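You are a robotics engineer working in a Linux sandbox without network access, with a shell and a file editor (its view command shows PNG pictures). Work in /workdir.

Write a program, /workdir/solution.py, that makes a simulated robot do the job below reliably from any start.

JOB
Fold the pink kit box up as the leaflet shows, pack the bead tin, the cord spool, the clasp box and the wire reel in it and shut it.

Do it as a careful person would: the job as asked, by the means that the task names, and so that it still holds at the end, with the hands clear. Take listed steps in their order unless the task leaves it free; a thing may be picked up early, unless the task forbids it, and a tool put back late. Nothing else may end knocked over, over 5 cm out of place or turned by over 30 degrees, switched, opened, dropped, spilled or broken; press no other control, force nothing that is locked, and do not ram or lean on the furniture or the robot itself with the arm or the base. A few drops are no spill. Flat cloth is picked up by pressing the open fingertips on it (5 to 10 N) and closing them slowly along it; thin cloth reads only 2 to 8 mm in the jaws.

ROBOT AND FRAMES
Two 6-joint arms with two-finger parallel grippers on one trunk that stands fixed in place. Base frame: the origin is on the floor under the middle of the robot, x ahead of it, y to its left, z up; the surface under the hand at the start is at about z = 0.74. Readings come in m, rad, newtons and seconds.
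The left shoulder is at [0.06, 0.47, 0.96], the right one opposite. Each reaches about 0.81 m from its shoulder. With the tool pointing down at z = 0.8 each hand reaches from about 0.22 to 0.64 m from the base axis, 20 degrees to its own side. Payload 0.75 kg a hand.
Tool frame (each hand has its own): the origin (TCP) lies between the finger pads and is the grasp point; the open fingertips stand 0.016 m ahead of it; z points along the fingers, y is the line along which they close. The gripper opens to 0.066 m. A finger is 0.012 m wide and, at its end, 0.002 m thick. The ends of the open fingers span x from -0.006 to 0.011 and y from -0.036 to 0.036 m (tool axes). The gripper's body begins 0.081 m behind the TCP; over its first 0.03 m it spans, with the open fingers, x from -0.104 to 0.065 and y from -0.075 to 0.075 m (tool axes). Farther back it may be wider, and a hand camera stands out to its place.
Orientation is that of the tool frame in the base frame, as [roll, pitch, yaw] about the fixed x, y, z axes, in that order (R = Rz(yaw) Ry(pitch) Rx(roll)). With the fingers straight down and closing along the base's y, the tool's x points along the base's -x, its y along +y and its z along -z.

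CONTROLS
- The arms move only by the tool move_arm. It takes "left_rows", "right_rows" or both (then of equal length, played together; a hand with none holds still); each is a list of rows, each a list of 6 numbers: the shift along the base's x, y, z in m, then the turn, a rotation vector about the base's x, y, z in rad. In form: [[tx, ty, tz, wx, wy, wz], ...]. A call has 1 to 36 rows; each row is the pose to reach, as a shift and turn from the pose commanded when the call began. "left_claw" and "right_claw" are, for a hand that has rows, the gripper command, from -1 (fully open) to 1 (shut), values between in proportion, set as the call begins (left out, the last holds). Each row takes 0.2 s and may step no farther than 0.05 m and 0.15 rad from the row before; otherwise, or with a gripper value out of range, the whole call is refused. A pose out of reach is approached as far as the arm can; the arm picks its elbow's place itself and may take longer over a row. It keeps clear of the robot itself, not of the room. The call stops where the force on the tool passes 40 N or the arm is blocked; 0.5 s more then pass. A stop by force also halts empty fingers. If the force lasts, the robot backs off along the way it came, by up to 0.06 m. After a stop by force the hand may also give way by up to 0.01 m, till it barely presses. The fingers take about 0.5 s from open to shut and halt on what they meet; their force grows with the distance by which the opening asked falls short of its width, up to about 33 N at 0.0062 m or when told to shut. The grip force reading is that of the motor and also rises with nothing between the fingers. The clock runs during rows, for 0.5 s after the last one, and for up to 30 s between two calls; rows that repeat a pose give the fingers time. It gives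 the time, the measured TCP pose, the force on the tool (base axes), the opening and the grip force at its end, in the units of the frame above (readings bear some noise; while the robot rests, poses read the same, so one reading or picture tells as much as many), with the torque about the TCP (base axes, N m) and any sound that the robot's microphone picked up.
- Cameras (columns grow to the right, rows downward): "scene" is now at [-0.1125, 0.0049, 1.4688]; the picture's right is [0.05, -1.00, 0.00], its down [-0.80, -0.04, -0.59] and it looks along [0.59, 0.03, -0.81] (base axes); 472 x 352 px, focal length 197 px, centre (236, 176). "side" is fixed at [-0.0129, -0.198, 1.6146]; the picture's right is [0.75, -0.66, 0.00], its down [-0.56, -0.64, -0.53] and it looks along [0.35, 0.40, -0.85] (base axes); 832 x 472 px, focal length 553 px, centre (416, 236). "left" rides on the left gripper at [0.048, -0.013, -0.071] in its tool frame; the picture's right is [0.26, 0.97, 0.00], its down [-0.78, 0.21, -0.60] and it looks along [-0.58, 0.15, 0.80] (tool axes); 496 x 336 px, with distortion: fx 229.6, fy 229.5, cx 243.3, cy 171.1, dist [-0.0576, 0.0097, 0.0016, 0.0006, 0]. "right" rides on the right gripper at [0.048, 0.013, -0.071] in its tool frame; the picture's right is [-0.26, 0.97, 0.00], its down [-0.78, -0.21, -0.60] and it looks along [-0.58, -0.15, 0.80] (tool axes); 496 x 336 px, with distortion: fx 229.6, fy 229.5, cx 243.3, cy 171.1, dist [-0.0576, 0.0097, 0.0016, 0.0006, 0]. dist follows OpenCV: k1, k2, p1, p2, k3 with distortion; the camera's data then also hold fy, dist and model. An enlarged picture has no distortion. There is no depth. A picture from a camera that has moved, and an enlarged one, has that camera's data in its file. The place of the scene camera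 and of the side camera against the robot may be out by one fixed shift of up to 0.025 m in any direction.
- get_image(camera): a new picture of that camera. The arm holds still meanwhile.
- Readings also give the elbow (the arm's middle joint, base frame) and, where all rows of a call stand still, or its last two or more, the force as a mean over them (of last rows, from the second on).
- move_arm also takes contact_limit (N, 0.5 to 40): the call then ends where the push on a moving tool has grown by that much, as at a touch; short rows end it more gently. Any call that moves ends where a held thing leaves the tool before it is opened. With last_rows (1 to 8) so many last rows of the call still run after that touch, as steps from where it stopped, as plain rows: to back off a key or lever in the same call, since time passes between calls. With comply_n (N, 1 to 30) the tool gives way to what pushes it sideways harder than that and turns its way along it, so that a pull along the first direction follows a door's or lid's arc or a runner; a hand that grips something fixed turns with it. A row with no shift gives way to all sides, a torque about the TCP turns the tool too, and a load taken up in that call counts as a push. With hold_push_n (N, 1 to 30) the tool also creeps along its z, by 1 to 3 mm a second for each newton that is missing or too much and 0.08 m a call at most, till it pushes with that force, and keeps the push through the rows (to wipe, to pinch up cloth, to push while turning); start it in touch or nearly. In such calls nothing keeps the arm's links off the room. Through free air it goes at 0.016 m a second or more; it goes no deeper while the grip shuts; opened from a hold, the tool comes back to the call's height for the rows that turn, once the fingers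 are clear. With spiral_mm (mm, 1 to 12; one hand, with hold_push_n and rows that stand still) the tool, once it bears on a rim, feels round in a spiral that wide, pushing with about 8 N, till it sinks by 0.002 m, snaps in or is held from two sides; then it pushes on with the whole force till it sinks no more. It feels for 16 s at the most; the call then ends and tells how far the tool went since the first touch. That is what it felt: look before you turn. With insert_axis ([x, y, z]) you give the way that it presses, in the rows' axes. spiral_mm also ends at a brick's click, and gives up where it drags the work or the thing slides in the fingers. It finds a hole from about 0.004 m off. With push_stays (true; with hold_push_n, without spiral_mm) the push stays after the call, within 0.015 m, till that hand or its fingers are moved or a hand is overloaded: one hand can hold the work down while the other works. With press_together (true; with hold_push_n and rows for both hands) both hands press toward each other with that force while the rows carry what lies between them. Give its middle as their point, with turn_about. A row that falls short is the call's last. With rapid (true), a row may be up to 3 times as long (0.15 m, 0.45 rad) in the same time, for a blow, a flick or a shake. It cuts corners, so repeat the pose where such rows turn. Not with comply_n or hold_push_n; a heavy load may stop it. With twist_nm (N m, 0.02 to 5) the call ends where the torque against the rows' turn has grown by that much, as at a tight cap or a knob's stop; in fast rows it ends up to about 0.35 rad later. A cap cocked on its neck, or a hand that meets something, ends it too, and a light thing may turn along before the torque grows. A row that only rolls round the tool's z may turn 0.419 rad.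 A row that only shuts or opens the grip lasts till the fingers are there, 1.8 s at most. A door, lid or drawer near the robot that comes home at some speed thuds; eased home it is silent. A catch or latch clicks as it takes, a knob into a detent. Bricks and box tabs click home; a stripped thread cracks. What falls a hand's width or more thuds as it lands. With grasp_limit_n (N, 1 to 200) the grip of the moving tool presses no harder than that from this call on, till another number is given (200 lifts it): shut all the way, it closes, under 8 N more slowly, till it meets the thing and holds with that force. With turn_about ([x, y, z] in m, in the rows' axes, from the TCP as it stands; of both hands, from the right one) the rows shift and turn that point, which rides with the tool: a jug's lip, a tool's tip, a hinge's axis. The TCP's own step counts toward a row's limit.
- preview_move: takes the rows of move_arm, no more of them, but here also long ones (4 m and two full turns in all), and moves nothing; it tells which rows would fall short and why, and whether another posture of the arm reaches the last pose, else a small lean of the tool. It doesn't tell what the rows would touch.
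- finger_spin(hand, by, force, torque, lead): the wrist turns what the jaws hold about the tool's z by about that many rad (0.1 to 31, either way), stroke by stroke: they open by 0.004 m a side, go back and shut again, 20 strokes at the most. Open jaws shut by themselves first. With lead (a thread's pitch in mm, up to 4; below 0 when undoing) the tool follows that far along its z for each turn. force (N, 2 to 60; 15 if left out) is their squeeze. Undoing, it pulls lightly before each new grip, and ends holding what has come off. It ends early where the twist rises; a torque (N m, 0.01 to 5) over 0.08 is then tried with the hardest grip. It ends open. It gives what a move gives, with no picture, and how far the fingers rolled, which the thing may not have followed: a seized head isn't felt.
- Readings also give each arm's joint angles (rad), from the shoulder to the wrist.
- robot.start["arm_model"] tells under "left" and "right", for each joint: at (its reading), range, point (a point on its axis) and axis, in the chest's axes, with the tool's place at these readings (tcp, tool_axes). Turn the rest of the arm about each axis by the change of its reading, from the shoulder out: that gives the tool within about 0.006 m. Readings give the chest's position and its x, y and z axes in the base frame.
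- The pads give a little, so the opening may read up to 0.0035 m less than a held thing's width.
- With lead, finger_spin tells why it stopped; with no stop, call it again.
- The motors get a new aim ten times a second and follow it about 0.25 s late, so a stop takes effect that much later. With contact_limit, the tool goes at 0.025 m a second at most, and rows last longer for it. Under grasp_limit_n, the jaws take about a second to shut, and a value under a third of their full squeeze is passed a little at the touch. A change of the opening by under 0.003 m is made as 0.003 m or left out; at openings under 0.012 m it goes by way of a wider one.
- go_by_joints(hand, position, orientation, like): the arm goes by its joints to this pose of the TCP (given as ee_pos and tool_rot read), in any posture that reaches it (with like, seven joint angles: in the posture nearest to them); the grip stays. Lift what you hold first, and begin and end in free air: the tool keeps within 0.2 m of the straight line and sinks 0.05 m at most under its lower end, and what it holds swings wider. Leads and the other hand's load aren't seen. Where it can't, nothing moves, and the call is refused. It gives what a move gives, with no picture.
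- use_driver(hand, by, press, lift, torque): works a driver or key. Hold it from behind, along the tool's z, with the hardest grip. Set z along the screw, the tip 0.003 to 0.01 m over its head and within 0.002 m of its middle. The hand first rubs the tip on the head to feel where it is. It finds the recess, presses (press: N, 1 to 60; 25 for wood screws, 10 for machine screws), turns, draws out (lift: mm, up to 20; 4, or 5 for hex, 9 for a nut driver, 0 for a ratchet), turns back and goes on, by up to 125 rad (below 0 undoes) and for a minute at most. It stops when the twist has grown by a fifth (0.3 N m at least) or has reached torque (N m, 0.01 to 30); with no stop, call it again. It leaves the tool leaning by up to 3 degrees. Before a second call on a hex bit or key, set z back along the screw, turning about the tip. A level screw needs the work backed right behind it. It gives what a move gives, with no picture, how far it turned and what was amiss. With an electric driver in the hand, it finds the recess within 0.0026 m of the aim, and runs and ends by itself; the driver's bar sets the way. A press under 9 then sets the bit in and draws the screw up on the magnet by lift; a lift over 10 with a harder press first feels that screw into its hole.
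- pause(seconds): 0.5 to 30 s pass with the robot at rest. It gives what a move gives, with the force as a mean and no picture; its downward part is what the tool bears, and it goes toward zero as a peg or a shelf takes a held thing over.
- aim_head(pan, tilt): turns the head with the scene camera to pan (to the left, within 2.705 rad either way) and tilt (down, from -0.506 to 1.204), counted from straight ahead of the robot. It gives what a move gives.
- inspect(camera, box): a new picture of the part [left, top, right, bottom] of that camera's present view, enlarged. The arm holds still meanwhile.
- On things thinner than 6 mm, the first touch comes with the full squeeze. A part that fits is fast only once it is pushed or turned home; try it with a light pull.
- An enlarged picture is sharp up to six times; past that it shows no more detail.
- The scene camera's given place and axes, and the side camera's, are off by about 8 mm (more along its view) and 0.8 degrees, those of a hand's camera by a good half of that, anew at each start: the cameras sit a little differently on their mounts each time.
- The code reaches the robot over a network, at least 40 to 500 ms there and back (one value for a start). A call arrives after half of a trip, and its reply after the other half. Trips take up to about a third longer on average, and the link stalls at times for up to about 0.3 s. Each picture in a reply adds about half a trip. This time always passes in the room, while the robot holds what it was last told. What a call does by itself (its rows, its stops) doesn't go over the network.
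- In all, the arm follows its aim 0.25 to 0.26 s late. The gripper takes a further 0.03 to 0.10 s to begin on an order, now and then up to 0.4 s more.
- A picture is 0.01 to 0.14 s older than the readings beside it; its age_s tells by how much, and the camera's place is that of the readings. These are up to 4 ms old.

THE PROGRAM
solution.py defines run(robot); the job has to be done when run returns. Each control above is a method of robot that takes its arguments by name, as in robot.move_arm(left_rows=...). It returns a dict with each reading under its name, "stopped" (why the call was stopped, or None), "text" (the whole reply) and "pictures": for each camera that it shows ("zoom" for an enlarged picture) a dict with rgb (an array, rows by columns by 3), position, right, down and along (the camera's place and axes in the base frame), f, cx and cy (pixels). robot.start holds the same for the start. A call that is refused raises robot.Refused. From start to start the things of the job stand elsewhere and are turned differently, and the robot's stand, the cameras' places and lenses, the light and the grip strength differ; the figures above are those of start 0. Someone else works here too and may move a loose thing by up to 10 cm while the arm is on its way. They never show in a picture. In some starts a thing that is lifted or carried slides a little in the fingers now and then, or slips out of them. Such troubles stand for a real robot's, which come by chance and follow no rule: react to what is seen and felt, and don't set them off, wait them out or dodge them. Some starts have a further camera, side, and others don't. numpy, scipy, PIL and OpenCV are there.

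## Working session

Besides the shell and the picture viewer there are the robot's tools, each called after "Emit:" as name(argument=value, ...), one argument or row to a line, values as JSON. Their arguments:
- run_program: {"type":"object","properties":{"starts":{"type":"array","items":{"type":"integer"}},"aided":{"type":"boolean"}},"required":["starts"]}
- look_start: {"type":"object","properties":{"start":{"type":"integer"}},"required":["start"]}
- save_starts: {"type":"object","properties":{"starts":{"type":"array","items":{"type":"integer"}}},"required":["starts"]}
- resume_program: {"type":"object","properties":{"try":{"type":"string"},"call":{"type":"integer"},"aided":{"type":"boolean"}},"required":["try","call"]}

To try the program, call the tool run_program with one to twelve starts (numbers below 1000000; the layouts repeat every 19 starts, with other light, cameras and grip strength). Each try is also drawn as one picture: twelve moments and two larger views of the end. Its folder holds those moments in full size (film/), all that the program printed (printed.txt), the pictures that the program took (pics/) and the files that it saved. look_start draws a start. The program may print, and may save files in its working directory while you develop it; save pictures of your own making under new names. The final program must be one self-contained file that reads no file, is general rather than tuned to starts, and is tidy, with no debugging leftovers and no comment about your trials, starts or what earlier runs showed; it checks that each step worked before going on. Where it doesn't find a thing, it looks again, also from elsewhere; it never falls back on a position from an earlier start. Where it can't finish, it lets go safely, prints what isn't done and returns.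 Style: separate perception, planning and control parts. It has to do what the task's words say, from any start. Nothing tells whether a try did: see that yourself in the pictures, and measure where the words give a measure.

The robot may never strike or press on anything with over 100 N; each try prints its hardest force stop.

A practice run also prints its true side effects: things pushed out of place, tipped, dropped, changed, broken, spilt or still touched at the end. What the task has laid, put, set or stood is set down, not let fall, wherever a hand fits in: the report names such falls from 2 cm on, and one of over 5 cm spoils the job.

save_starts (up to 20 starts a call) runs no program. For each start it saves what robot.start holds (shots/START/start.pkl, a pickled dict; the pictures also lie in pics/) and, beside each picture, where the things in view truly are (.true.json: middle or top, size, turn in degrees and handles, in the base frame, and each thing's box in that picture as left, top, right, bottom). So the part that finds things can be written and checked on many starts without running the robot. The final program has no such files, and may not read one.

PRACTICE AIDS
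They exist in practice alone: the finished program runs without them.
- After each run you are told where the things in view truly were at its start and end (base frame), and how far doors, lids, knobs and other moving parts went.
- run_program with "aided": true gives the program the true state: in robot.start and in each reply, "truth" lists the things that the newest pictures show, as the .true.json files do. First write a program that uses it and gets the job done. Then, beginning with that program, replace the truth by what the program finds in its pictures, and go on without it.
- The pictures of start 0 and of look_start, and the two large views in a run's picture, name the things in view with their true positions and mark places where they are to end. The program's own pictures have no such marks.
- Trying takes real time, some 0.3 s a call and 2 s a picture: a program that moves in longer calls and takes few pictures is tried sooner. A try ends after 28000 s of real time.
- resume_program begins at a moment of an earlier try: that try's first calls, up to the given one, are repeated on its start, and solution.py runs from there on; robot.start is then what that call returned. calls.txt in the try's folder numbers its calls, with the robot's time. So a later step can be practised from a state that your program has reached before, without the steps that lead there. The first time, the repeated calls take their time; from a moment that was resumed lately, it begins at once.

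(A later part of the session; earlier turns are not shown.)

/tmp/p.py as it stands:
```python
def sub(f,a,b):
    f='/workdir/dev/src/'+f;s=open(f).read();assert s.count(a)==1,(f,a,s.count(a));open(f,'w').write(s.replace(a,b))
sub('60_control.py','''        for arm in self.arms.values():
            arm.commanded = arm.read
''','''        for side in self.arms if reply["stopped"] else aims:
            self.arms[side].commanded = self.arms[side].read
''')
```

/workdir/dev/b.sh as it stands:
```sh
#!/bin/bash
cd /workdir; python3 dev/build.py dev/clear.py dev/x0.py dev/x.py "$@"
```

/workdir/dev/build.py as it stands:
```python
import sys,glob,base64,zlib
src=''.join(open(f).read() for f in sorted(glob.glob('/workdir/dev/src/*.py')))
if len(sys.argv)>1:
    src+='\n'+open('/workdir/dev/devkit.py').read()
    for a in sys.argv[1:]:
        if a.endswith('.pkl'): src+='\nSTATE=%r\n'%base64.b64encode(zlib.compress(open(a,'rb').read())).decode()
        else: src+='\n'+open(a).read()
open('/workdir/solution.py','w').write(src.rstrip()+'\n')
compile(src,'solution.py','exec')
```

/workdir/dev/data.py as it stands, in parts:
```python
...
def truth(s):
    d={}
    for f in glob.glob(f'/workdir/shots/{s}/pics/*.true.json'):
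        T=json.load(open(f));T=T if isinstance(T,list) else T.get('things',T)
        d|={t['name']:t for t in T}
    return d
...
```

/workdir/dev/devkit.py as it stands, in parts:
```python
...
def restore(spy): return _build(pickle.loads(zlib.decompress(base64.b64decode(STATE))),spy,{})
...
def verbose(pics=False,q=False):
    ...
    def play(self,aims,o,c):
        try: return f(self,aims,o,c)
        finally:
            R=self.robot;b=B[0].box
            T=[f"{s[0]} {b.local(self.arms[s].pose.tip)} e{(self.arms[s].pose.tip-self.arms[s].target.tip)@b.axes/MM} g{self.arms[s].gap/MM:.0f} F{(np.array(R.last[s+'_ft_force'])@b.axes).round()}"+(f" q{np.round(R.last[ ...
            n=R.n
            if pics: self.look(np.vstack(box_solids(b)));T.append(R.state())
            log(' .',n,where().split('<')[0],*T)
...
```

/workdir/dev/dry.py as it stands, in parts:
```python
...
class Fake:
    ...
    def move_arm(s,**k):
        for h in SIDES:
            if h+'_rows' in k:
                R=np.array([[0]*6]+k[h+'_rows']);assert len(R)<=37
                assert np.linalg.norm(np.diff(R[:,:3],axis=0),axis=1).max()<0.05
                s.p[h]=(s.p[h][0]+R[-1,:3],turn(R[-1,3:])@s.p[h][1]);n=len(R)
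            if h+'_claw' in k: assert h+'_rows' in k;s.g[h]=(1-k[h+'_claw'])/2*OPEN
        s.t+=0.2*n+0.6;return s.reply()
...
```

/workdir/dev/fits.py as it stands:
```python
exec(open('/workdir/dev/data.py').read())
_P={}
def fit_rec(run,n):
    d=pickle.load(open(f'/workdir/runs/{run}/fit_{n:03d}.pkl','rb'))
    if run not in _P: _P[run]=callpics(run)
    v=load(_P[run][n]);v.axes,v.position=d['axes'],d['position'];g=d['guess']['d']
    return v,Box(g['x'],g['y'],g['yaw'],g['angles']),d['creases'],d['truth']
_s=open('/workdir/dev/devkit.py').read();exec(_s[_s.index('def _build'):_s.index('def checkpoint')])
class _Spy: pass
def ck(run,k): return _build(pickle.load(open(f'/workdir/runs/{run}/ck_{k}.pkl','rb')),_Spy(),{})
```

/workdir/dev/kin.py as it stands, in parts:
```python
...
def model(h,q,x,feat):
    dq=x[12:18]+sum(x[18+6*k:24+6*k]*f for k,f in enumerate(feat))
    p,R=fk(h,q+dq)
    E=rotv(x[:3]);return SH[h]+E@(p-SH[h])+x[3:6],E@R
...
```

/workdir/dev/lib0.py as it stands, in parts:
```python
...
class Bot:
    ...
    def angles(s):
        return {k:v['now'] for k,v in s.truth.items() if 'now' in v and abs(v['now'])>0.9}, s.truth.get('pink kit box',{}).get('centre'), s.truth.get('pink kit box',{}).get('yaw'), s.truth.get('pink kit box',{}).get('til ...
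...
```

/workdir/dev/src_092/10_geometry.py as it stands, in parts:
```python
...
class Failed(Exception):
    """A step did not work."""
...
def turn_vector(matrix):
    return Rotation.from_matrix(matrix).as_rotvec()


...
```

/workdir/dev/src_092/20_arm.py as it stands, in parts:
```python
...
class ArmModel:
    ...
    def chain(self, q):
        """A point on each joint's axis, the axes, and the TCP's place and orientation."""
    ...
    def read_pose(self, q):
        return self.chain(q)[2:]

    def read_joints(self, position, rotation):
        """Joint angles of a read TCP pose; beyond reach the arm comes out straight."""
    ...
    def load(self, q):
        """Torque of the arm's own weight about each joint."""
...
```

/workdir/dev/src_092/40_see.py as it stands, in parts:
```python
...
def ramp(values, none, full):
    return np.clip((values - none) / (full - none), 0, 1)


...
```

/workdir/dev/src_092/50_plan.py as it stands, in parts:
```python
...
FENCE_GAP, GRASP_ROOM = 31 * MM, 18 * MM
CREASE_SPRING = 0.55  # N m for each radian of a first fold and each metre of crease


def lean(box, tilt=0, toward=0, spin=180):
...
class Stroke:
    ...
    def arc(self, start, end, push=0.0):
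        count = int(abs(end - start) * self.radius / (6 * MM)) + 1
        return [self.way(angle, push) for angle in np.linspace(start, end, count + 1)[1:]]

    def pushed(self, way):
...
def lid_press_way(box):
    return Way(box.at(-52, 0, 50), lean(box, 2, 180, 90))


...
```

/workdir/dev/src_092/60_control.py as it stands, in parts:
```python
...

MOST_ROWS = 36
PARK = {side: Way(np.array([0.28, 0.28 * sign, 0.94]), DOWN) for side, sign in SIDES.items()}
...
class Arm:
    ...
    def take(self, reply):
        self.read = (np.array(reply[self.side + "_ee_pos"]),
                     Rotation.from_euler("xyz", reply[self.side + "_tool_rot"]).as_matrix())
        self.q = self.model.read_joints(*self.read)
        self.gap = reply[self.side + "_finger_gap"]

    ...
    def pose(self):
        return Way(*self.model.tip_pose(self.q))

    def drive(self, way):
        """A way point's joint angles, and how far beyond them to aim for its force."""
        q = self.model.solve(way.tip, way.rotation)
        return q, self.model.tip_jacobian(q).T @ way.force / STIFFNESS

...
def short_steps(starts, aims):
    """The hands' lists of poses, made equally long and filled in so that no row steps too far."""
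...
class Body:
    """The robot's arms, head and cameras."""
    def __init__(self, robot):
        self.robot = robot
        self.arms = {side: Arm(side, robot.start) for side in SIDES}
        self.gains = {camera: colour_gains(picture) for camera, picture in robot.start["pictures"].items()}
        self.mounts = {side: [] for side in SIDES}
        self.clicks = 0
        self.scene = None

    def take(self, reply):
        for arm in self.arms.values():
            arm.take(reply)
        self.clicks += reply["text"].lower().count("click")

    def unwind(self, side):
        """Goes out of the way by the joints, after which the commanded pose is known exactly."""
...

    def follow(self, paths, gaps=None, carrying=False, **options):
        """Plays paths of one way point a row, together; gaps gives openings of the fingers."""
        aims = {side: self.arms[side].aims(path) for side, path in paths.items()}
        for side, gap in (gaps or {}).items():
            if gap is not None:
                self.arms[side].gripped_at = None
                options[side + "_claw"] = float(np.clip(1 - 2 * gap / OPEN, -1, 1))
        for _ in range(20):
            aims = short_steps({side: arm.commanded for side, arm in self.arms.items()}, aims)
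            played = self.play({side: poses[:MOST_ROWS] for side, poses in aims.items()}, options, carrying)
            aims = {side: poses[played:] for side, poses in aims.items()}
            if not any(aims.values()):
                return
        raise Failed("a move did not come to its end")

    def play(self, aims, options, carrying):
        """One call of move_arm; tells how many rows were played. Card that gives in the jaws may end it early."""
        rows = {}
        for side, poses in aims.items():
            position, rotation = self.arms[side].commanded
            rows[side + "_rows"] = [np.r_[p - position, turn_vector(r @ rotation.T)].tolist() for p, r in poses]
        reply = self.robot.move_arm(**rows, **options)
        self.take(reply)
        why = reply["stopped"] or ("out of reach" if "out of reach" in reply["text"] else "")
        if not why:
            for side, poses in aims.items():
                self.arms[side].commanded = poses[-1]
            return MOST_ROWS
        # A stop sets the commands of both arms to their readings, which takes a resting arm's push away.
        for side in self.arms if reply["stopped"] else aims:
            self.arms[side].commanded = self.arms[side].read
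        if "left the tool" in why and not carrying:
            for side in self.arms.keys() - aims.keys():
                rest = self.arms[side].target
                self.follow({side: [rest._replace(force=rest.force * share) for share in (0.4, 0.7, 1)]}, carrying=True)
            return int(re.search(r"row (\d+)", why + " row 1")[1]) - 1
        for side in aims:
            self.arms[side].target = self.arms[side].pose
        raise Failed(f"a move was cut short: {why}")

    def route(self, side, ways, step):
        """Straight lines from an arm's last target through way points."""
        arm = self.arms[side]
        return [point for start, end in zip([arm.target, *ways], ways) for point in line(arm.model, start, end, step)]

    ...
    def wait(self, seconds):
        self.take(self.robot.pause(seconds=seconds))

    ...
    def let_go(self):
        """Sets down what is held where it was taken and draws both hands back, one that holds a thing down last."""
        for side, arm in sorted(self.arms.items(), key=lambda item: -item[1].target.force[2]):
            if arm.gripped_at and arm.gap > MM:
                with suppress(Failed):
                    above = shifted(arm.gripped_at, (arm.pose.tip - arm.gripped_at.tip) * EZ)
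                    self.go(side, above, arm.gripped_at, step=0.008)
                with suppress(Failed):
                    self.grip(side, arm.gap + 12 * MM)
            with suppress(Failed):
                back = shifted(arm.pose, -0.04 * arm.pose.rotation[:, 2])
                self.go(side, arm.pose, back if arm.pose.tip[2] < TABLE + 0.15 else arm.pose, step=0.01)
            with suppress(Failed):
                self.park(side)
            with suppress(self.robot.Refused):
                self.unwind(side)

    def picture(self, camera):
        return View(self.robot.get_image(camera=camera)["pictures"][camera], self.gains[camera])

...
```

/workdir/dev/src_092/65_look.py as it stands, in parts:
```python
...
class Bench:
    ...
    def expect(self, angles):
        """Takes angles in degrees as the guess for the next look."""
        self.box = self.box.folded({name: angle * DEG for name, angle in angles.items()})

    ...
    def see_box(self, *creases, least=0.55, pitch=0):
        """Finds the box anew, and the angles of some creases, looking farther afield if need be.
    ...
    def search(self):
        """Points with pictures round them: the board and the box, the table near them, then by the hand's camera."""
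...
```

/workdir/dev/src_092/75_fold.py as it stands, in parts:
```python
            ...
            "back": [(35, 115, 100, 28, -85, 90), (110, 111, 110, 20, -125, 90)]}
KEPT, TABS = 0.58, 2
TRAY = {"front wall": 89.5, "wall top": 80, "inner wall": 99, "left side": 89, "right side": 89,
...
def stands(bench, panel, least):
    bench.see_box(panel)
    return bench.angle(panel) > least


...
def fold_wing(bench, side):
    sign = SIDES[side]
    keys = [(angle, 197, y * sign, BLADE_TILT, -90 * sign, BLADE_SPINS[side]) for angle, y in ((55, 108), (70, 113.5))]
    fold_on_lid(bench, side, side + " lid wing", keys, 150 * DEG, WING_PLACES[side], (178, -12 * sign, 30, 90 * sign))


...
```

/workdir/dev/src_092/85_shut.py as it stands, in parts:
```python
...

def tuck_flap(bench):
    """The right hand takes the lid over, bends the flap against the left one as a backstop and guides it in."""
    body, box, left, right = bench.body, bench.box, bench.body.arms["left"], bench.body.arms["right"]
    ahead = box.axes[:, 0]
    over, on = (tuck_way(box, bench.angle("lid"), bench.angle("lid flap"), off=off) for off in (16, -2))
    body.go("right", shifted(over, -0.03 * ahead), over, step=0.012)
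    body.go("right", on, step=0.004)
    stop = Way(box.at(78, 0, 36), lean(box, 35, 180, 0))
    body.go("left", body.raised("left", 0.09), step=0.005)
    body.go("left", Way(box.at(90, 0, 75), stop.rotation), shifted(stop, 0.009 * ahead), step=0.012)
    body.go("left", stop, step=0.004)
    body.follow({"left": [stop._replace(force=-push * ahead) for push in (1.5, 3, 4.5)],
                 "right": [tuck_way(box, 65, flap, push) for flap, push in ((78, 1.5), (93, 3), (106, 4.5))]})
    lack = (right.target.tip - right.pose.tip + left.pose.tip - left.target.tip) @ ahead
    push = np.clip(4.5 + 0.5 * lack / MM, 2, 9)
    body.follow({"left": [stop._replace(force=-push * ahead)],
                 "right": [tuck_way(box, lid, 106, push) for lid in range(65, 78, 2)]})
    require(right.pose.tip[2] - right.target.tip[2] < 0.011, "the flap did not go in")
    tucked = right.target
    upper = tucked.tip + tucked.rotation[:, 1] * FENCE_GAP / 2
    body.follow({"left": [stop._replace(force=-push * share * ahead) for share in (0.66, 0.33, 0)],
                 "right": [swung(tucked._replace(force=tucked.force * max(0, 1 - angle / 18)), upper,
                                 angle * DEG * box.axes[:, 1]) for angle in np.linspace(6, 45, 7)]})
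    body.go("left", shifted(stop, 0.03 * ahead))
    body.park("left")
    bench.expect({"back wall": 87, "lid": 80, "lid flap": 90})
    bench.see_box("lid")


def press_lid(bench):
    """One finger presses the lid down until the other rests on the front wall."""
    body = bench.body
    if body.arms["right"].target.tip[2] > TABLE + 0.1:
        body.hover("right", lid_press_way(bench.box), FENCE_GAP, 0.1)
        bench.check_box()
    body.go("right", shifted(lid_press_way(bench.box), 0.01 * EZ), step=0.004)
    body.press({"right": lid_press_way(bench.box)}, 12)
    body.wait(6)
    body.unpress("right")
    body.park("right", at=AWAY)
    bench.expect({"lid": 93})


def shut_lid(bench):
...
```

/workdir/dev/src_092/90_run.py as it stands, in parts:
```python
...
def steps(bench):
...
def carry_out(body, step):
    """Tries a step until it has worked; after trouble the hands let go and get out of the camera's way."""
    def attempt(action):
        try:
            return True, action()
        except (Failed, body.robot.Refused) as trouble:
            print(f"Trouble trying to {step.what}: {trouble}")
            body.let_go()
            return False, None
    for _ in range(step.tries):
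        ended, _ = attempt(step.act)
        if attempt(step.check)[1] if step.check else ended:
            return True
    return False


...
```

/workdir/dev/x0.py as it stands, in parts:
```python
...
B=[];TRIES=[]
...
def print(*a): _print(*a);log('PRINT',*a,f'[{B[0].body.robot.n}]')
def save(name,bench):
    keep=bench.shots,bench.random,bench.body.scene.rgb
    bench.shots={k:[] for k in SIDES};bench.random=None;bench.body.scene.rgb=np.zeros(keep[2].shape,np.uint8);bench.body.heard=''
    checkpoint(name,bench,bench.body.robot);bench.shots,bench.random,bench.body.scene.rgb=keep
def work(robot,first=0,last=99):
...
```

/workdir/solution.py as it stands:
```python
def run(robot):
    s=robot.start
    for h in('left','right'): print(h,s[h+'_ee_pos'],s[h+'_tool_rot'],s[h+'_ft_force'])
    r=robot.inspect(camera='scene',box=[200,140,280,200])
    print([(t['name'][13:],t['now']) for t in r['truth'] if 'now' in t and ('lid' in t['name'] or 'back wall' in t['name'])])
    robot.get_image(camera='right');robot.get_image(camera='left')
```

```bash
cd /workdir && cat dev/sub.py - > /tmp/p.py <<'E'
sub('50_plan.py','''        count = int(abs(end - start) * self.radius / (6 * MM)) + 1
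        return [self.way(angle, push) for angle in np.linspace(start, end, count + 1)[1:]]
''','''        """Way points between two angles. A panel that was folded before is met lower down and pushed by degrees."""
        count, rest, ways = int(abs(end - start) * self.radius / (6 * MM)) + 1, self.box.angles[self.name], []
        for angle in np.linspace(start, end, count + 1)[1:]:
            share = ramp(angle, rest, rest / KEPT) if 30 * DEG < rest < end else 1
            way = self.way(angle, push * share)
            ways.append(way._replace(tip=way.tip - 4 * MM * (1 - share) * EZ))
        return ways
''')
sub('50_plan.py','''each metre of crease
''','''each metre of crease
KEPT = 0.58  # share of a fold that stays when the card is let go
''')
sub('75_fold.py','KEPT, TABS = 0.58, 2','TABS = 2')
E
python3 /tmp/p.py
echo -n "first-fold rest angles seen: "; cat runs/079_*/out.txt runs/086_*/out.txt | grep -o " \(lf\|fw\|bw\|ls\|rs\|[lr]lw\):\(2[5-9]\|3[0-9]\) err.*" | grep -o "^ [a-z]*:[0-9]*" | sort | uniq -c | tr -s ' \n' ' '
cat > dev/x.py <<'E'
def main(robot):
    b=restore(robot);B.append(b);b.body.take(robot.start)
    for s in SIDES: b.body.unwind(s)
    def show(p): stands(b,p,0);b.body.robot.inspect(camera='scene',box=[200,140,280,185]);log('RES',p,round(b.angle(p)),b.body.robot.truth.get(p,{}).get('now'))
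    show('right lid wing');fold_wing(b,'right');show('right lid wing')
    f=fold_on_lid
    for a in(125,138,150):
        globals()['fold_on_lid']=lambda bench,side,panel,keys,angle,*r:f(bench,side,panel,keys,a*DEG,*r)
        fold_wing(b,'left');show('left lid wing')
    for st in steps(b)[16:]: print(st.what,carry_out(b.body,st))
E
dev/b.sh runs/093_start406/ck_140.pkl && python3 -c "import ast;ast.parse(open('/workdir/solution.py').read());print('ok')"
```

```text
first-fold rest angles seen:  1 lf:27 2 lf:29 2 lf:30 1 lf:32 1 lf:37 ok
```

```bash
cd /workdir && sed -i 's/if 30 \* DEG < rest < end else 1/if 45 * DEG < rest < end else 1/' dev/src/50_plan.py && grep -c "45 \* DEG < rest" dev/src/50_plan.py && dev/b.sh runs/093_start406/ck_140.pkl
```

```text
1
```

Emit:
resume_program(
  try="092_start406",
  call=384,
  aided=true,
)

```text
start 406: the program ran to its end; ended at 1381 s after 353 calls; force stops 0; side effects: none; picture: runs/095_start406/film.png
truly, at the start (base frame, m): pink kit box middle [0.347, 0.189, 0.741], turned -125.0 degrees; bead tin middle [0.381, -0.132, 0.759], turned -5.0 degrees; pink kit box inside top [0.349, 0.188, 0.743], turned -125.0 degrees; cord spool middle [0.302, -0.125, 0.759], turned -5.0 degrees; clasp box middle [0.294, -0.204, 0.759], turned -5.0 degrees; wire reel middle [0.374, -0.212, 0.758], turned -5.0 degrees; goods board middle [0.338, -0.168, 0.745], turned -5.0 degrees; pink kit box right side middle [0.284, 0.099, 0.741], turned to 0.0 degrees (shut 90.0, open 0.0); pink kit box right back ear middle [0.361, 0.044, 0.741], turned to 0.0 degrees (shut 90.0, open 0.0); pink kit box right front ear middle [0.204, 0.155, 0.741], turned to -0.0 degrees (shut 90.0, open 0.0); pink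 kit box front wall middle [0.27, 0.244, 0.741], turned to -0.0 degrees (shut 90.0, open 0.0); pink kit box back wall middle [0.425, 0.134, 0.741], turned to -0.0 degrees (shut 90.0, open 0.0); pink kit box wall top middle [0.248, 0.259, 0.741], turned to -0.0 degrees (shut 90.0, open 0.0); pink kit box right lid wing middle [0.443, -0.001, 0.741], turned to 0.0 degrees (shut 90.0, open 0.0); pink kit box inner wall middle [0.226, 0.275, 0.741], turned to 0.0 degrees (shut 90.0, open 0.0); pink kit box lid middle [0.499, 0.082, 0.741], turned to 0.0 degrees (shut 90.0, open 0.0)
truly, at the end (base frame, m): pink kit box middle [0.343, 0.029, 0.741], turned 0.0 degrees; bead tin middle [0.379, 0.062, 0.752], turned 82.0 degrees; pink kit box inside top [0.343, 0.031, 0.743], turned 0.0 degrees; cord spool middle [0.309, 0.063, 0.752], turned 84.0 degrees; clasp box middle [0.308, 0.01, 0.752], turned 90.0 degrees; wire reel middle [0.378, 0.008, 0.751], turned 84.0 degrees; goods board middle [0.342, -0.175, 0.745], turned -5.0 degrees; pink kit box left back ear middle [0.282, 0.097, 0.765], turned to 89.4 degrees (shut 90.0, open 0.0); pink kit box back wall middle [0.342, 0.102, 0.765], turned to 87.3 degrees (shut 90.0, open 0.0); kit box leaflet middle [0.613, 0.544, 0.873], turned -86.0 degrees; pink kit box right back ear middle [0.403, 0.098, 0.765], turned to 89.4 degrees (shut 90.0, open 0.0); pink kit box wall top middle [0.343, -0.039, 0.789], turned to 80.7 degrees (shut 90.0, open 0.0); pink kit box left front ear middle [0.286, -0.04, 0.765], turned to 89.6 degrees (shut 90.0, open 0.0); pink kit box front wall middle [0.343, -0.043, 0.765], turned to 89.5 degrees (shut 90.0, open 0.0); pink kit box lid middle [0.343, 0.036, 0.788], turned to 92.9 degrees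 (shut 90.0, open 0.0); pink kit box inner wall middle [0.343, -0.036, 0.766], turned to 98.3 degrees (shut 90.0, open 0.0)
truly, parts that move: pink kit box right side turns from 90 (shut) to 0 (open) degrees: 0 at the start, 0 to 146.5 on the way, 89.2 at the end; pink kit box right back ear turns from 90 (shut) to 0 (open) degrees: 0 at the start, -27.9 to 151.7 on the way, 89.4 at the end; pink kit box right front ear turns from 90 (shut) to 0 (open) degrees: -0 at the start, -27.9 to 155.9 on the way, 89.6 at the end; pink kit box front wall turns from 90 (shut) to 0 (open) degrees: -0 at the start, -0 to 91.4 on the way, 89.5 at the end; pink kit box back wall turns from 90 (shut) to 0 (open) degrees: -0 at the start, -2.5 to 90.6 on the way, 87.3 at the end; pink kit box wall top turns from 90 (shut) to 0 (open) degrees: -0 at the start, -0.1 to 98.3 on the way, 80.7 at the end; pink kit box right lid wing turns from 90 (shut) to 0 (open) degrees: 0 at the start, 0 to 155.9 on the way, 91.3 at the end; pink kit box inner wall turns from 90 (shut) to 0 (open) degrees: 0 at the start, 0 to 100.9 on the way, 98.3 at the end
fold the back wall up True
pack the bead tin, the cord spool, the clasp box, the wire reel True
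shut the lid True
Trouble trying to put the goods board back: the goods board did not slide
put the goods board back True
leave the lid shut True
```

```bash
cd /workdir && grep "RES\|PRINT\|Error\|>>" runs/095_start406/out.txt | cut -c1-130
```

```text
RES right lid wing 83 None
RES right lid wing 90 None
RES left lid wing 72 None
RES left lid wing 86 None
RES left lid wing 87 None
PRINT fold the back wall up True [539]
PRINT pack the bead tin, the cord spool, the clasp box, the wire reel True [607]
   >> 634 stopped in row 6 (right hand): the held thing left the tool; the commanded pose is now the measured one
PRINT shut the lid True [647]
PRINT Trouble trying to put the goods board back: the goods board did not slide [718]
PRINT put the goods board back True [748]
PRINT leave the lid shut True [760]
```

```bash
cd /workdir && sed -n '/wire reel True/,$p' runs/095_start406/out.txt | grep -v "uneasy" | sed -E 's/ (fw|iw|lbe|lfe|ls|rbe|rfe|rs|wt)=[-0-9]+//g; s/ tilt 0//; s/ agree//' | cut -c1-100 | awk '!(/^board/ && last==$2$3){print} {last=$2$3}' | head -48
```

```text
PRINT pack the bead tin, the cord spool, the clasp box, the wire reel True [607]
box 367 -50 -0.2 0.75 err [1.7 0.5] -0.6 [609 t1111] bw=42
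grip right 8.6 [611]
box 357 9 89.4 0.90 bw:41 lf:45 err [0.7 1.2] -0.4 [616 t1122] lf=45
box 359 8 89.4 0.89 l:71 lf:39 err [0.6 1.8] -0.0 [626 t1146] bw=90 llw=92 l=71 lf=45
   >> 634 stopped in row 6 (right hand): the held thing left the tool; the commanded pose is now the
box 359 6 89.9 0.86 l:80 err [1.4 1.9] -0.2 [638 t1169] llw=91 l=82 lf=92 rlw=91
press right z59.3
box 359 4 89.8 0.92 bw:85 l:93 lf:90 err [ 1.1 -0.2] -0.2 [647 t1187] bw=87 llw=91 l=90 lf=89 rlw=91
PRINT shut the lid True [647]
box 359 4 89.8 0.92 err [ 1.1 -0.2] -0.2 [648 t1187] bw=87 llw=91 l=90 lf=89 rlw=91
board [ 413.3 -407.6] -6 0.93 [0.401, -0.38, 0.745] -6.0 [649]
press right z15.6
board [ 412.7 -407.9] -7 0.94 [0.401, -0.38, 0.745] -6.0 [659]
board [ 413. -408.] -6 0.93 [0.401, -0.38, 0.745] -6.0 [661]
press right z16.4
board [ 412.3 -408.2] -7 0.93 [0.401, -0.38, 0.745] -6.0 [671]
board [ 413. -408.] -6 0.93 [0.401, -0.38, 0.745] -6.0 [673]
press right z16.8
board [ 412.3 -408.2] -7 0.93 [0.401, -0.38, 0.745] -6.0 [683]
board [ 413. -408.] -6 0.93 [0.401, -0.38, 0.745] -6.0 [685]
press right z16.7
board [ 412.3 -408.2] -7 0.93 [0.401, -0.38, 0.745] -6.0 [695]
board [ 413. -408.] -6 0.93 [0.401, -0.38, 0.745] -6.0 [697]
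press right z17.0
board [ 413.3 -408.2] -6 0.94 [0.401, -0.38, 0.745] -6.0 [707]
board [ 413. -408.] -6 0.93 [0.401, -0.38, 0.745] -6.0 [709]
press right z19.0
PRINT Trouble trying to put the goods board back: the goods board did not slide [718]
box 359 4 89.8 0.92  [725 t1321] bw=87 llw=91 l=90
board [ 412.3 -408.2] -7 0.93 [0.401, -0.38, 0.745] -6.0 [726]
board [ 413. -408.] -6 0.94 [0.401, -0.38, 0.745] -6.0 [728]
press right z2.0
board [ 408.3 -279.2] -7 0.92 [0.396, -0.252, 0.745] -6.0 [738]
press right z1.8
board [ 356.6 -199.5] -6 0.93 [0.342, -0.175, 0.745] -5.0 [748]
PRINT put the goods board back True [748]
box 359 3 89.6 0.93 bw:84 l:91 lf:90 err [ 1.2 -0.5] -0.2 [749 t1357] bw=87 l=90 lf=89
box 359 3 89.6 0.92 err [ 1.4 -0.3] -0.5 [751 t1362] llw=91 l=90 lf=89 rlw=91
press right z51.5
box 359 3 89.6 0.93 bw:84 l:93 lf:90 err [ 1.2 -1. ] -0.2 [760 t1381] bw=87 l=93
PRINT leave the lid shut True [760]
```

```bash
cd /workdir; sed -n '1,70p;92,110p' dev/src/20_arm.py
```

```text
# ======================================================================== the arm's model

UPPER_ARM, UPPER_ARM_BEND, FOREARM, HAND = 0.30585, 0.196, 0.30, 0.1997
TIP = np.array([0.003, 0.0, 0.0165])
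WRIST_TO_TOOL = np.array([[0, 0, 1.0], [0, 1, 0], [-1, 0, 0]])
STIFFNESS = np.array([80.0, 380.0, 380.0, 65.0, 120.0, 11.0])
SAG = np.array([0.0, 2.85, 2.65, 15.5, 10.0, 20.0]) * 1e-3
PLAY = np.array([5.7, 3.3, 8.2, 2.9, 1.7, 5.8]) * 1e-3
PLAY_PER_LOAD = np.array([0.0, 1.33, 0.0, 0.0, 0.0, 0.0]) * 1e-3
USUAL_JOINTS = np.array([0.0, 0.6, 1.3, 0.0, 1.0, 0.0])

# How far an arm may differ from its readings: the turn and shift of its base and of its camera,
# and for each joint an offset, a flex under load and an error of scale.
ERROR_SPREAD = np.concatenate([[0.005, 0.005, 0.015], [0.02, 0.02, 0.005], [0.012] * 3, [0.004] * 3,
                               [0.02, 0.02, 0.02, 0.04, 0.04, 0.02],
                               [1e-4, 0.002, 0.004, 0.005, 0.005, 1e-4], [0.008] * 3 + [0.002] * 3])


class ArmModel:
    """Kinematics of one arm, as its readings have them and as the cameras show them to be."""

    def __init__(self, side, shoulder):
        self.side = side
        self.shoulder = np.asarray(shoulder, float)
        self.error = np.zeros(len(ERROR_SPREAD))

    def chain(self, q):
        """A point on each joint's axis, the axes, and the TCP's place and orientation."""
        waist = turn(EZ * q[0])
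        lean = q[1] + UPPER_ARM_BEND
        elbow = self.shoulder + waist @ [UPPER_ARM * np.sin(lean), 0, UPPER_ARM * np.cos(lean)]
        forearm = waist @ turn(EY * (q[1] + q[2] - np.pi / 2)) @ turn(EX * q[3])
        wrist = elbow + FOREARM * forearm[:, 0]
        hand = forearm @ turn(EY * q[4]) @ turn(EX * q[5])
        points = np.array([self.shoulder, self.shoulder, elbow, wrist, wrist, wrist])
        axes = np.array([EZ, waist[:, 1], waist[:, 1], forearm[:, 0], forearm[:, 1], hand[:, 0]])
        return points, axes, wrist + HAND * hand[:, 0], hand @ WRIST_TO_TOOL

    def read_pose(self, q):
        return self.chain(q)[2:]

    def read_joints(self, position, rotation):
        """Joint angles of a read TCP pose; beyond reach the arm comes out straight."""
        wrist = position - HAND * rotation[:, 2] - self.shoulder
        span = min(np.linalg.norm(wrist), UPPER_ARM + FOREARM - 1e-6)
        waist = np.arctan2(wrist[1], wrist[0])
        at_shoulder = np.arccos((UPPER_ARM ** 2 + span ** 2 - FOREARM ** 2) / (2 * UPPER_ARM * span))
        at_elbow = np.arccos((UPPER_ARM ** 2 + FOREARM ** 2 - span ** 2) / (2 * UPPER_ARM * FOREARM))
        shoulder = np.arctan2(np.hypot(*wrist[:2]), wrist[2]) - at_shoulder - UPPER_ARM_BEND
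        elbow = np.pi - at_elbow + UPPER_ARM_BEND
        m = (turn(EZ * waist) @ turn(EY * (shoulder + elbow - np.pi / 2))).T @ rotation @ WRIST_TO_TOOL.T
        return np.array([waist, shoulder, elbow, np.arctan2(m[1, 0], -m[2, 0]),
                         np.arccos(np.clip(m[0, 0], -1, 1)), np.arctan2(m[0, 1], m[0, 2])])

    def load(self, q):
        """Torque of the arm's own weight about each joint."""
        points, axes, _, rotation = self.chain(q)
        shoulder, elbow, wrist = points[1:4]
        torque = np.zeros(6)
        for joints, mass, centre in ((2, 0.8, shoulder + 0.68 * (elbow - shoulder)),
                                     (3, 0.74, elbow + 0.6 * (wrist - elbow)),
                                     (6, 0.75, wrist + rotation @ [-0.01, 0, 0.085])):
            lever = centre - points[:joints]
            torque[:joints] += 9.81 * mass * (lever[:, 0] * axes[:joints, 1] - lever[:, 1] * axes[:joints, 0])
        return torque

    def tip_jacobian(self, q):
        points, axes, position, rotation = self.chain(q)
        return np.cross(axes, position + rotation @ TIP - points).T



def finger_points(gap, fingers):
    """Points on the fingers' edges, in tool axes from the shut tip; fingers holds their signs along y."""
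    back, across, out = np.meshgrid(np.arange(0, 50.0), np.linspace(0, 1, 5), [0, 1], indexing="ij")
    x = (across - 1) * (5.5 + 0.364 * back) + across * (5.5 + 0.213 * back)
    y = gap / MM / 2 + np.where(out, 1.8 + 0.456 * back, 0.105 * back)
    return MM * np.vstack([np.column_stack([x.ravel(), sign * y.ravel(), -back.ravel()]) for sign in fingers])
```

```bash
cd /workdir && cat > dev/x.py <<'E'
def main(robot):
    b=restore(robot);B.append(b);b.body.take(robot.start);robot.n=384
    for s in SIDES: b.body.unwind(s)
    D=[];f=Body.play
    def play(self,aims,o,c):
        r=f(self,aims,o,c);L=robot.last
        for s,a in self.arms.items(): D.append((robot.n,s,s in aims,a.commanded,a.read,L[s+'_ft_force'],L[s+'_ft_torque'],a.target.force,L['stopped']))
        pickle.dump(D,open('wrench.pkl','wb'));return r
    Body.play=play
    stands(b,'right lid wing',0);fold_wing(b,'right');stands(b,'right lid wing',0)
    for k,st in list(enumerate(steps(b)))[15:19]: save(k,b);print(st.what[:20],carry_out(b.body,st))
E
dev/b.sh runs/093_start406/ck_140.pkl && python3 -c "import ast;ast.parse(open('/workdir/solution.py').read());print('ok')"
```

```text
ok
```

Emit:
resume_program(
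  try="092_start406",
  call=384,
  aided=true,
)

```text
start 406: the program ran to its end; ended at 1093 s after 194 calls; force stops 0; side effects: kit board was pushed out of place; picture: runs/096_start406/film.png
truly, at the start (base frame, m): pink kit box middle [0.347, 0.189, 0.741], turned -125.0 degrees; bead tin middle [0.381, -0.132, 0.759], turned -5.0 degrees; pink kit box inside top [0.349, 0.188, 0.743], turned -125.0 degrees; cord spool middle [0.302, -0.125, 0.759], turned -5.0 degrees; clasp box middle [0.294, -0.204, 0.759], turned -5.0 degrees; wire reel middle [0.374, -0.212, 0.758], turned -5.0 degrees; goods board middle [0.338, -0.168, 0.745], turned -5.0 degrees; pink kit box right side middle [0.284, 0.099, 0.741], turned to 0.0 degrees (shut 90.0, open 0.0); pink kit box right back ear middle [0.361, 0.044, 0.741], turned to 0.0 degrees (shut 90.0, open 0.0); pink kit box right front ear middle [0.204, 0.155, 0.741], turned to -0.0 degrees (shut 90.0, open 0.0); pink kit box front wall middle [0.27, 0.244, 0.741], turned to -0.0 degrees (shut 90.0, open 0.0); pink kit box back wall middle [0.425, 0.134, 0.741], turned to -0.0 degrees (shut 90.0, open 0.0); pink kit box wall top middle [0.248, 0.259, 0.741], turned to -0.0 degrees (shut 90.0, open 0.0); pink kit box right lid wing middle [0.443, -0.001, 0.741], turned to 0.0 degrees (shut 90.0, open 0.0); pink kit box inner wall middle [0.226, 0.275, 0.741], turned to 0.0 degrees (shut 90.0, open 0.0); pink kit box lid middle [0.499, 0.082, 0.741], turned to 0.0 degrees (shut 90.0, open 0.0)
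truly, at the end (base frame, m): pink kit box middle [0.344, 0.027, 0.741], turned 0.0 degrees; bead tin middle [0.379, 0.06, 0.752], turned 83.0 degrees; pink kit box inside top [0.344, 0.029, 0.743], turned 0.0 degrees; cord spool middle [0.312, 0.055, 0.752], turned 83.0 degrees; wire reel middle [0.377, 0.007, 0.751], turned 82.0 degrees; pink kit box left back ear middle [0.284, 0.096, 0.765], turned to 89.4 degrees (shut 90.0, open 0.0); pink kit box back wall middle [0.344, 0.1, 0.765], turned to 87.1 degrees (shut 90.0, open 0.0); goods board middle [0.401, -0.38, 0.745], turned -6.0 degrees; pink kit box right back ear middle [0.405, 0.095, 0.765], turned to 89.4 degrees (shut 90.0, open 0.0); pink kit box lid middle [0.344, 0.034, 0.791], turned to 90.4 degrees (shut 90.0, open 0.0); pink kit box left lid wing middle [0.262, 0.031, 0.774], turned to 88.6 degrees (shut 90.0, open 0.0); pink kit box left side middle [0.257, 0.027, 0.765], turned to 88.9 degrees (shut 90.0, open 0.0); pink kit box right lid wing middle [0.425, 0.03, 0.774], turned to 92.2 degrees (shut 90.0, open 0.0); pink kit box right side middle [0.431, 0.027, 0.765], turned to 88.9 degrees (shut 90.0, open 0.0); pink kit box lid flap middle [0.344, -0.033, 0.775], turned to 88.8 degrees (shut 90.0, open 0.0); pink kit box wall top middle [0.344, -0.041, 0.789], turned to 80.9 degrees (shut 90.0, open 0.0)
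truly, parts that move: pink kit box right side turns from 90 (shut) to 0 (open) degrees: 0 at the start, 0 to 88.9 on the way, 88.9 at the end; pink kit box right back ear turns from 90 (shut) to 0 (open) degrees: 0 at the start, 0 to 90.1 on the way, 89.4 at the end; pink kit box right front ear turns from 90 (shut) to 0 (open) degrees: -0 at the start, -0 to -0 on the way, -0 at the end; pink kit box front wall turns from 90 (shut) to 0 (open) degrees: -0 at the start, -0 to 90.2 on the way, 89.4 at the end; pink kit box back wall turns from 90 (shut) to 0 (open) degrees: -0 at the start, -2.5 to 90.6 on the way, 87.1 at the end; pink kit box wall top turns from 90 (shut) to 0 (open) degrees: -0 at the start, -0 to 81.3 on the way, 80.9 at the end; pink kit box right lid wing turns from 90 (shut) to 0 (open) degrees: 0 at the start, 0 to 157.5 on the way, 92.2 at the end; pink kit box inner wall turns from 90 (shut) to 0 (open) degrees: 0 at the start, 0 to 100.2 on the way, 98.1 at the end
fold the lid's left  True
fold the back wall u True
pack the bead tin, t True
shut the lid True
```

```bash
cd /workdir && grep ">>\|CHECK" runs/096_start406/out.txt | cut -c1-80; cat > /tmp/a.py <<'E'
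exec(open('/workdir/dev/fits.py').read())
np.set_printoptions(precision=1)
b=ck('096_start406',18);D=pickle.load(open('runs/096_start406/wrench.pkl','rb'))
stop=min([d[0] for d in D if d[0]>=int([l for l in open('runs/096_start406/out.txt') if 'left the tool' in l][0].split()[1])]);X=[];Y=[];E=[]
for n,s,act,cmd,read,F,T,push,st in D:
    m=b.body.arms[s].model;q=m.read_joints(*read);P,A,p,R=m.chain(q)
    tau=np.cross(A,p-P)@F+A@T;qc=m.read_joints(*cmd);est=m.read_pose(q-SAG*m.load(q)-tau/STIFFNESS)
    e=np.r_[(est[0]-cmd[0])/MM,turn_vector(est[1]@cmd[1].T)/DEG]
    if n<stop: X.append([tau,m.load(q)]);Y.append(qc-q);E.append(np.r_[e,np.linalg.norm(push)])
    elif act: print(n,s,e)
X,Y,E=map(np.array,(X,Y,E));print(len(E),'mean',E.mean(0),'sd',E.std(0),'max',np.abs(E).max(0));print('pushing',E[E[:,6]>10].mean(0),E[E[:,6]>10].std(0))
for j in range(6):
    c=np.linalg.lstsq(X[:,:,j],Y[:,j],rcond=None)[0];print(j,'K',round(-1/c[0]),'sag',round(-c[1]*1e3,2),'res mrad',round((Y[:,j]-X[:,:,j]@c).std()*1e3,1))
E
python3 /tmp/a.py
```

```text
CHECKPOINT 15 call 405
CHECKPOINT 16 call 434
CHECKPOINT 17 call 470
CHECKPOINT 18 call 538
   >> 565 stopped in row 7 (right hand): the held thing left the tool; the comma
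565 left [ 4.7 -3.1  9.6 -0.9 -1.1  0. ]
565 right [ 2.8  3.  13.9  1.1 -0.8  0.1]
566 left [ 3.  -2.1  5.9 -0.6 -0.6  0.1]
566 right [ 4.7  6.  21.9  3.2 -1.3 -0.1]
567 left [-0.6 -6.1  4.2 -0.2 -0.3 -0.7]
568 left [ 3.4 -3.6  7.1  0.6 -0.1  0.1]
570 right [ 8.1  4.7 21.8  2.9 -1.7 -0.3]
571 right [ 4.3  6.  20.5  2.7 -1.4 -0.1]
572 right [ 1.9  7.6 21.4  2.5 -1.4  0.3]
573 right [ 2.3  4.  14.6  1.5 -0.7 -0.1]
574 right [ 4.   1.8 14.   1.4 -0.7 -0.3]
576 right [ 3.9 -0.5  4.7  0.5 -0.3 -0.2]
577 right [ 2.5  2.6  9.8  0.9 -0.5  0.2]
270 mean [ 1.6 -0.   3.4 -0.  -0.3 -0.   1.6] sd [3.7 3.2 5.5 0.7 0.6 0.6 4.9] max [15.9 11.3 18.9  1.9  2.1  2.  20. ]
pushing [ 7.8 -2.4 15.7 -0.5 -1.7 -0.3 20. ] [2.1 4.1 2.6 1.3 0.4 0.5 0. ]
0 K 263 sag -0.0 res mrad 5.2
1 K 253 sag 1.8 res mrad 8.6
2 K 181 sag 3.08 res mrad 4.6
3 K 80 sag 11.07 res mrad 4.5
4 K 1677 sag -3.08 res mrad 4.2
5 K 18 sag 65.82 res mrad 5.2
```

```bash
cd /workdir && grep "left the tool" runs/*/out.txt | sed -E 's#runs/([0-9]+)_start([0-9]+)/out.txt: *>> ([0-9]*) stopped in row ([0-9]+).*#\1:\2 call \3 row \4;#' | tr '\n' ' '; echo; echo -n "lid press heights: "; cat runs/07[1-9]_*/out.txt runs/08*/out.txt | grep -o "press right z[4-6][0-9.]\{3\}" | cut -c14- | sort -n | tr '\n' ' '
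cat dev/sub.py - > /tmp/p.py <<'E'
s=open('/workdir/dev/src/60_control.py').read()
a,b=s.index('    def follow(self'),s.index('    def route(self')
s=s[:a]+'''    def follow(self, paths, gaps=None, carrying=False, **options):
        """Plays paths of one way point a row, together; gaps gives openings of the fingers.

        Card that gives way between the fingers may stop a call; unless a thing is being carried, the paths go on.
        """
        for side, gap in (gaps or {}).items():
            if gap is not None:
                self.arms[side].gripped_at = None
                options[side + "_claw"] = float(np.clip(1 - 2 * gap / OPEN, -1, 1))
        for _ in range(4):
            why, share = self.play({side: self.arms[side].aims(path) for side, path in paths.items()}, options)
            if not why:
                return
            if carrying or "left the tool" not in why:
                break
            paths = self.remainder(paths, share)
        for side in paths:
            self.arms[side].target = self.arms[side].pose
        raise Failed(f"a move was cut short: {why}")

    def play(self, aims, options):
        """Commands lists of poses; tells why they were cut short, if they were, and what share of them was played."""
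        aims = short_steps({side: arm.commanded for side, arm in self.arms.items()}, aims)
        count = max(map(len, aims.values()))
        for first in range(0, count, MOST_ROWS):
            rows = {}
            for side, poses in aims.items():
                (position, rotation), part = self.arms[side].commanded, poses[first:first + MOST_ROWS]
                rows[side + "_rows"] = [np.r_[p - position, turn_vector(r @ rotation.T)].tolist() for p, r in part]
                self.arms[side].commanded = part[-1]
            reply = self.robot.move_arm(**rows, **options)
            self.take(reply)
            if reply["stopped"] or "out of reach" in reply["text"]:
                why, self.commands_known = reply["stopped"] or "out of reach", False
                for side in self.arms if reply["stopped"] else aims:
                    self.arms[side].commanded = self.arms[side].read
                return why, (first + int(re.search(r"row (\\d+)", why + " row 1")[1])) / count
        return None, 1

    def remainder(self, paths, share):
        """What is left of paths after a stop. That sets both arms' commands to where they are, and ends their push."""
        reached, rest = max(0, round(share * max(map(len, paths.values()))) - ROWS_LATE), {}
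        for side, arm in self.arms.items():
            path = paths.get(side, [arm.target])
            here, *ahead = path[min(reached, len(path) - 1):]
            arm.commanded, arm.target = arm.model.read_pose(arm.drive(here)[0]), arm.pose
            rest[side] = [here._replace(force=here.force * part) for part in (0.4, 0.7, 1)] + ahead
        return rest

'''+s[b:]
open('/workdir/dev/src/60_control.py','w').write(s)
sub('60_control.py','MOST_ROWS = 36','MOST_ROWS, ROWS_LATE = 36, 2')
sub('60_control.py','''        self.clicks = 0
''','''        self.clicks = 0
        self.commands_known = True
''')
sub('60_control.py','''                self.unwind(side)

''','''                self.unwind(side)
        self.commands_known = True

''')
sub('90_run.py','''        ended, _ = attempt(step.act)
''','''        ended, _ = attempt(step.act)
        if not body.commands_known:
            body.let_go()
''')
E
python3 /tmp/p.py; grep -n "play" dev/devkit.py dev/clear.py dev/dry.py dev/x0.py | cut -c1-150
```

```text
028:7 call 162 row 6; runs/028_start7/out.txt:<run_path>.Failed: a move was cut short: stopped in row 6 (right hand): the held thing left the tool; the commanded pose is now the measured one 039:7 call 294 row 2; runs/039_start7/out.txt:<run_path>.Failed: a move was cut short: stopped in row 2 (right hand): the held thing left the tool; the commanded pose is now the measured one 079:10 call 320 row 2; 079:16 call 134 row 6; 081:212 call 137 row 6; 086:303 call 333 row 2; 095:406 call 634 row 6; 096:406 call 565 row 7; 
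lid press heights: 50.3 50.5 51.1 51.1 51.4 51.6 51.6 51.7 51.8 51.9 52.0 52.2 52.2 52.3 52.4 52.4 52.5 52.7 52.9 54.4 54.6 54.7 55.5 dev/devkit.py:47:    f=Body.play
dev/devkit.py:48:    def play(self,aims,o,c):
dev/devkit.py:56:    Body.play=play
```

```bash
cd /workdir && grep -c "def remainder" dev/src/60_control.py && cat dev/sub.py - > /tmp/p.py <<'E'
sub('85_shut.py','''"""One finger presses the lid down until the other rests on the front wall."""''','''"""One finger presses the lid down until the other rests on the front wall; tells whether they came that low."""''')
sub('85_shut.py','''    body.wait(6)
''','''    body.wait(6)
    short = body.arms["right"].pose.tip[2] - lid_press_way(bench.box).tip[2]
''')
sub('85_shut.py','''    bench.expect({"lid": 93})
''','''    bench.expect({"lid": 93})
    return short < 5 * MM
''')
sub('85_shut.py','''        tuck_flap(bench)
    press_lid(bench)
''','''        tuck_flap(bench)
    if not press_lid(bench):
        bench.body.let_go()
        bench.see_box()
        press_lid(bench)
''')
E
python3 /tmp/p.py; sed -i 's/def play(self,aims,o,c):/def play(self,aims,o):/; s/return f(self,aims,o,c)/return f(self,aims,o)/' dev/devkit.py
cat > dev/x.py <<'E'
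def main(robot):
    verbose();work(robot,18,19)
E
dev/b.sh runs/096_start406/ck_18.pkl && python3 -c "import ast;ast.parse(open('/workdir/solution.py').read());print('ok')"
```

```text
1
ok
```

Emit:
resume_program(
  try="096_start406",
  call=538,
  aided=true,
)

```text
start 406: the program ran to its end; ended at 1124 s after 57 calls; force stops 0; side effects: kit board was pushed out of place; picture: runs/097_start406/film.png
truly, at the start (base frame, m): pink kit box middle [0.347, 0.189, 0.741], turned -125.0 degrees; bead tin middle [0.381, -0.132, 0.759], turned -5.0 degrees; pink kit box inside top [0.349, 0.188, 0.743], turned -125.0 degrees; cord spool middle [0.302, -0.125, 0.759], turned -5.0 degrees; clasp box middle [0.294, -0.204, 0.759], turned -5.0 degrees; wire reel middle [0.374, -0.212, 0.758], turned -5.0 degrees; goods board middle [0.338, -0.168, 0.745], turned -5.0 degrees; pink kit box right side middle [0.284, 0.099, 0.741], turned to 0.0 degrees (shut 90.0, open 0.0); pink kit box right back ear middle [0.361, 0.044, 0.741], turned to 0.0 degrees (shut 90.0, open 0.0); pink kit box right front ear middle [0.204, 0.155, 0.741], turned to -0.0 degrees (shut 90.0, open 0.0); pink kit box front wall middle [0.27, 0.244, 0.741], turned to -0.0 degrees (shut 90.0, open 0.0); pink kit box back wall middle [0.425, 0.134, 0.741], turned to -0.0 degrees (shut 90.0, open 0.0); pink kit box wall top middle [0.248, 0.259, 0.741], turned to -0.0 degrees (shut 90.0, open 0.0); pink kit box right lid wing middle [0.443, -0.001, 0.741], turned to 0.0 degrees (shut 90.0, open 0.0); pink kit box inner wall middle [0.226, 0.275, 0.741], turned to 0.0 degrees (shut 90.0, open 0.0); pink kit box lid middle [0.499, 0.082, 0.741], turned to 0.0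 degrees (shut 90.0, open 0.0)
truly, at the end (base frame, m): pink kit box middle [0.343, 0.029, 0.741], turned 0.0 degrees; bead tin middle [0.379, 0.063, 0.752], turned 81.0 degrees; pink kit box inside top [0.343, 0.03, 0.743], turned 0.0 degrees; cord spool middle [0.312, 0.06, 0.752], turned 83.0 degrees; wire reel middle [0.377, 0.011, 0.751], turned 83.0 degrees; goods board middle [0.401, -0.38, 0.745], turned -6.0 degrees; pink kit box left back ear middle [0.282, 0.097, 0.765], turned to 89.5 degrees (shut 90.0, open 0.0); pink kit box back wall middle [0.342, 0.101, 0.765], turned to 87.3 degrees (shut 90.0, open 0.0); kit box leaflet middle [0.613, 0.544, 0.873], turned -86.0 degrees; pink kit box right back ear middle [0.402, 0.098, 0.765], turned to 89.5 degrees (shut 90.0, open 0.0); pink kit box wall top middle [0.343, -0.04, 0.789], turned to 84.4 degrees (shut 90.0, open 0.0); pink kit box front wall middle [0.343, -0.043, 0.765], turned to 89.5 degrees (shut 90.0, open 0.0); pink kit box lid middle [0.343, 0.036, 0.788], turned to 92.9 degrees (shut 90.0, open 0.0); pink kit box inner wall middle [0.343, -0.036, 0.766], turned to 96.1 degrees (shut 90.0, open 0.0); pink kit box lid flap middle [0.343, -0.032, 0.769], turned to 85.3 degrees (shut 90.0, open 0.0); pink kit box left lid wing middle [0.26, 0.032, 0.77], turned to 88.6 degrees (shut 90.0, open 0.0)
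truly, parts that move: pink kit box right side turns from 90 (shut) to 0 (open) degrees: 0 at the start, 0 to 89.2 on the way, 89.2 at the end; pink kit box right back ear turns from 90 (shut) to 0 (open) degrees: 0 at the start, 0 to 90.1 on the way, 89.5 at the end; pink kit box right front ear turns from 90 (shut) to 0 (open) degrees: -0 at the start, -0 to -0 on the way, -0 at the end; pink kit box front wall turns from 90 (shut) to 0 (open) degrees: -0 at the start, -0 to 90.2 on the way, 89.5 at the end; pink kit box back wall turns from 90 (shut) to 0 (open) degrees: -0 at the start, -2.5 to 90.6 on the way, 87.3 at the end; pink kit box wall top turns from 90 (shut) to 0 (open) degrees: -0 at the start, -0 to 84.4 on the way, 84.4 at the end; pink kit box right lid wing turns from 90 (shut) to 0 (open) degrees: 0 at the start, 0 to 157.5 on the way, 92.1 at the end; pink kit box inner wall turns from 90 (shut) to 0 (open) degrees: 0 at the start, 0 to 99.6 on the way, 96.1 at the end
DONE
```

```bash
cd /workdir && grep -v uneasy runs/097_start406/out.txt | tail -21 | sed -E 's/ (fw|iw|lbe|lfe|ls|rbe|rfe|rs|wt|llw|rlw)=[-0-9]+//g; s/ tilt 0//; s/ F\[[^]]*\]//g; s/ +/ /g' | cut -c1-130
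```

```text
 . 574 press r [-46.1 -2.7 60.3] e[ 0. 0.1 -0.7] g30
press right z60.3
 . 576 unpress r [-40.8 -5.1 95.2] e[ 5.5 -2.3 11.1] g31
 . 577 park r [-420.1 95.1 270.3] e[ 5. -2.4 10.3] g31
 . 578 let_go l [274.4 72.9 211.9] e[-0.7 -3.9 6.9] g66
 . 579 park l [274. 75.4 207.1] e[-0.8 -4. 7.1] g66
 . 581 let_go r [-415.2 93.9 281.6] e[ 5.6 -2.2 11.8] g31
 . 582 park r [-279. 75.4 212. ] e[ 6.1 -2.5 12. ] g31
box 359 5 89.8 agree 0.86 [584 t1101] bw=87 l=89
 . 585 hover r [-53.4 1.5 101.1] e[-1.4 1.5 1.1] g31
box 359 4 89.7 agree 0.86 err [1.2 1. ] -0.1 [586 t1105] bw=87 l=89 lf=90
 . 587 press_lid r [-50.9 1.1 60.3] e[1.1 1.1 0.3] g30
 . 588 press r [-50.8 1. 60.1] e[1.2 1. 0.1] g30
 . 589 press r [-50.8 0.8 52.4] e[1.2 0.8 2.4] g30
 . 590 press r [-50.5 0.5 51.6] e[ 0.3 -0.3 -0.8] g31
 . 591 press r [-50.5 0.5 51.6] e[0. 0. 0.] g31
press right z51.6
 . 593 unpress r [-50.5 1.1 76.7] e[0. 0.5 0.1] g31
 . 594 park r [-424.2 96. 260.2] e[ 0.7 -0.3 0.2] g31
box 358 3 89.7 agree 0.93 bw:85 l:93 lf:90 err [0.8 0. ] -0.1 [595 t1124] bw=87 l=93 lf=85
PRINT DONE [595]
```

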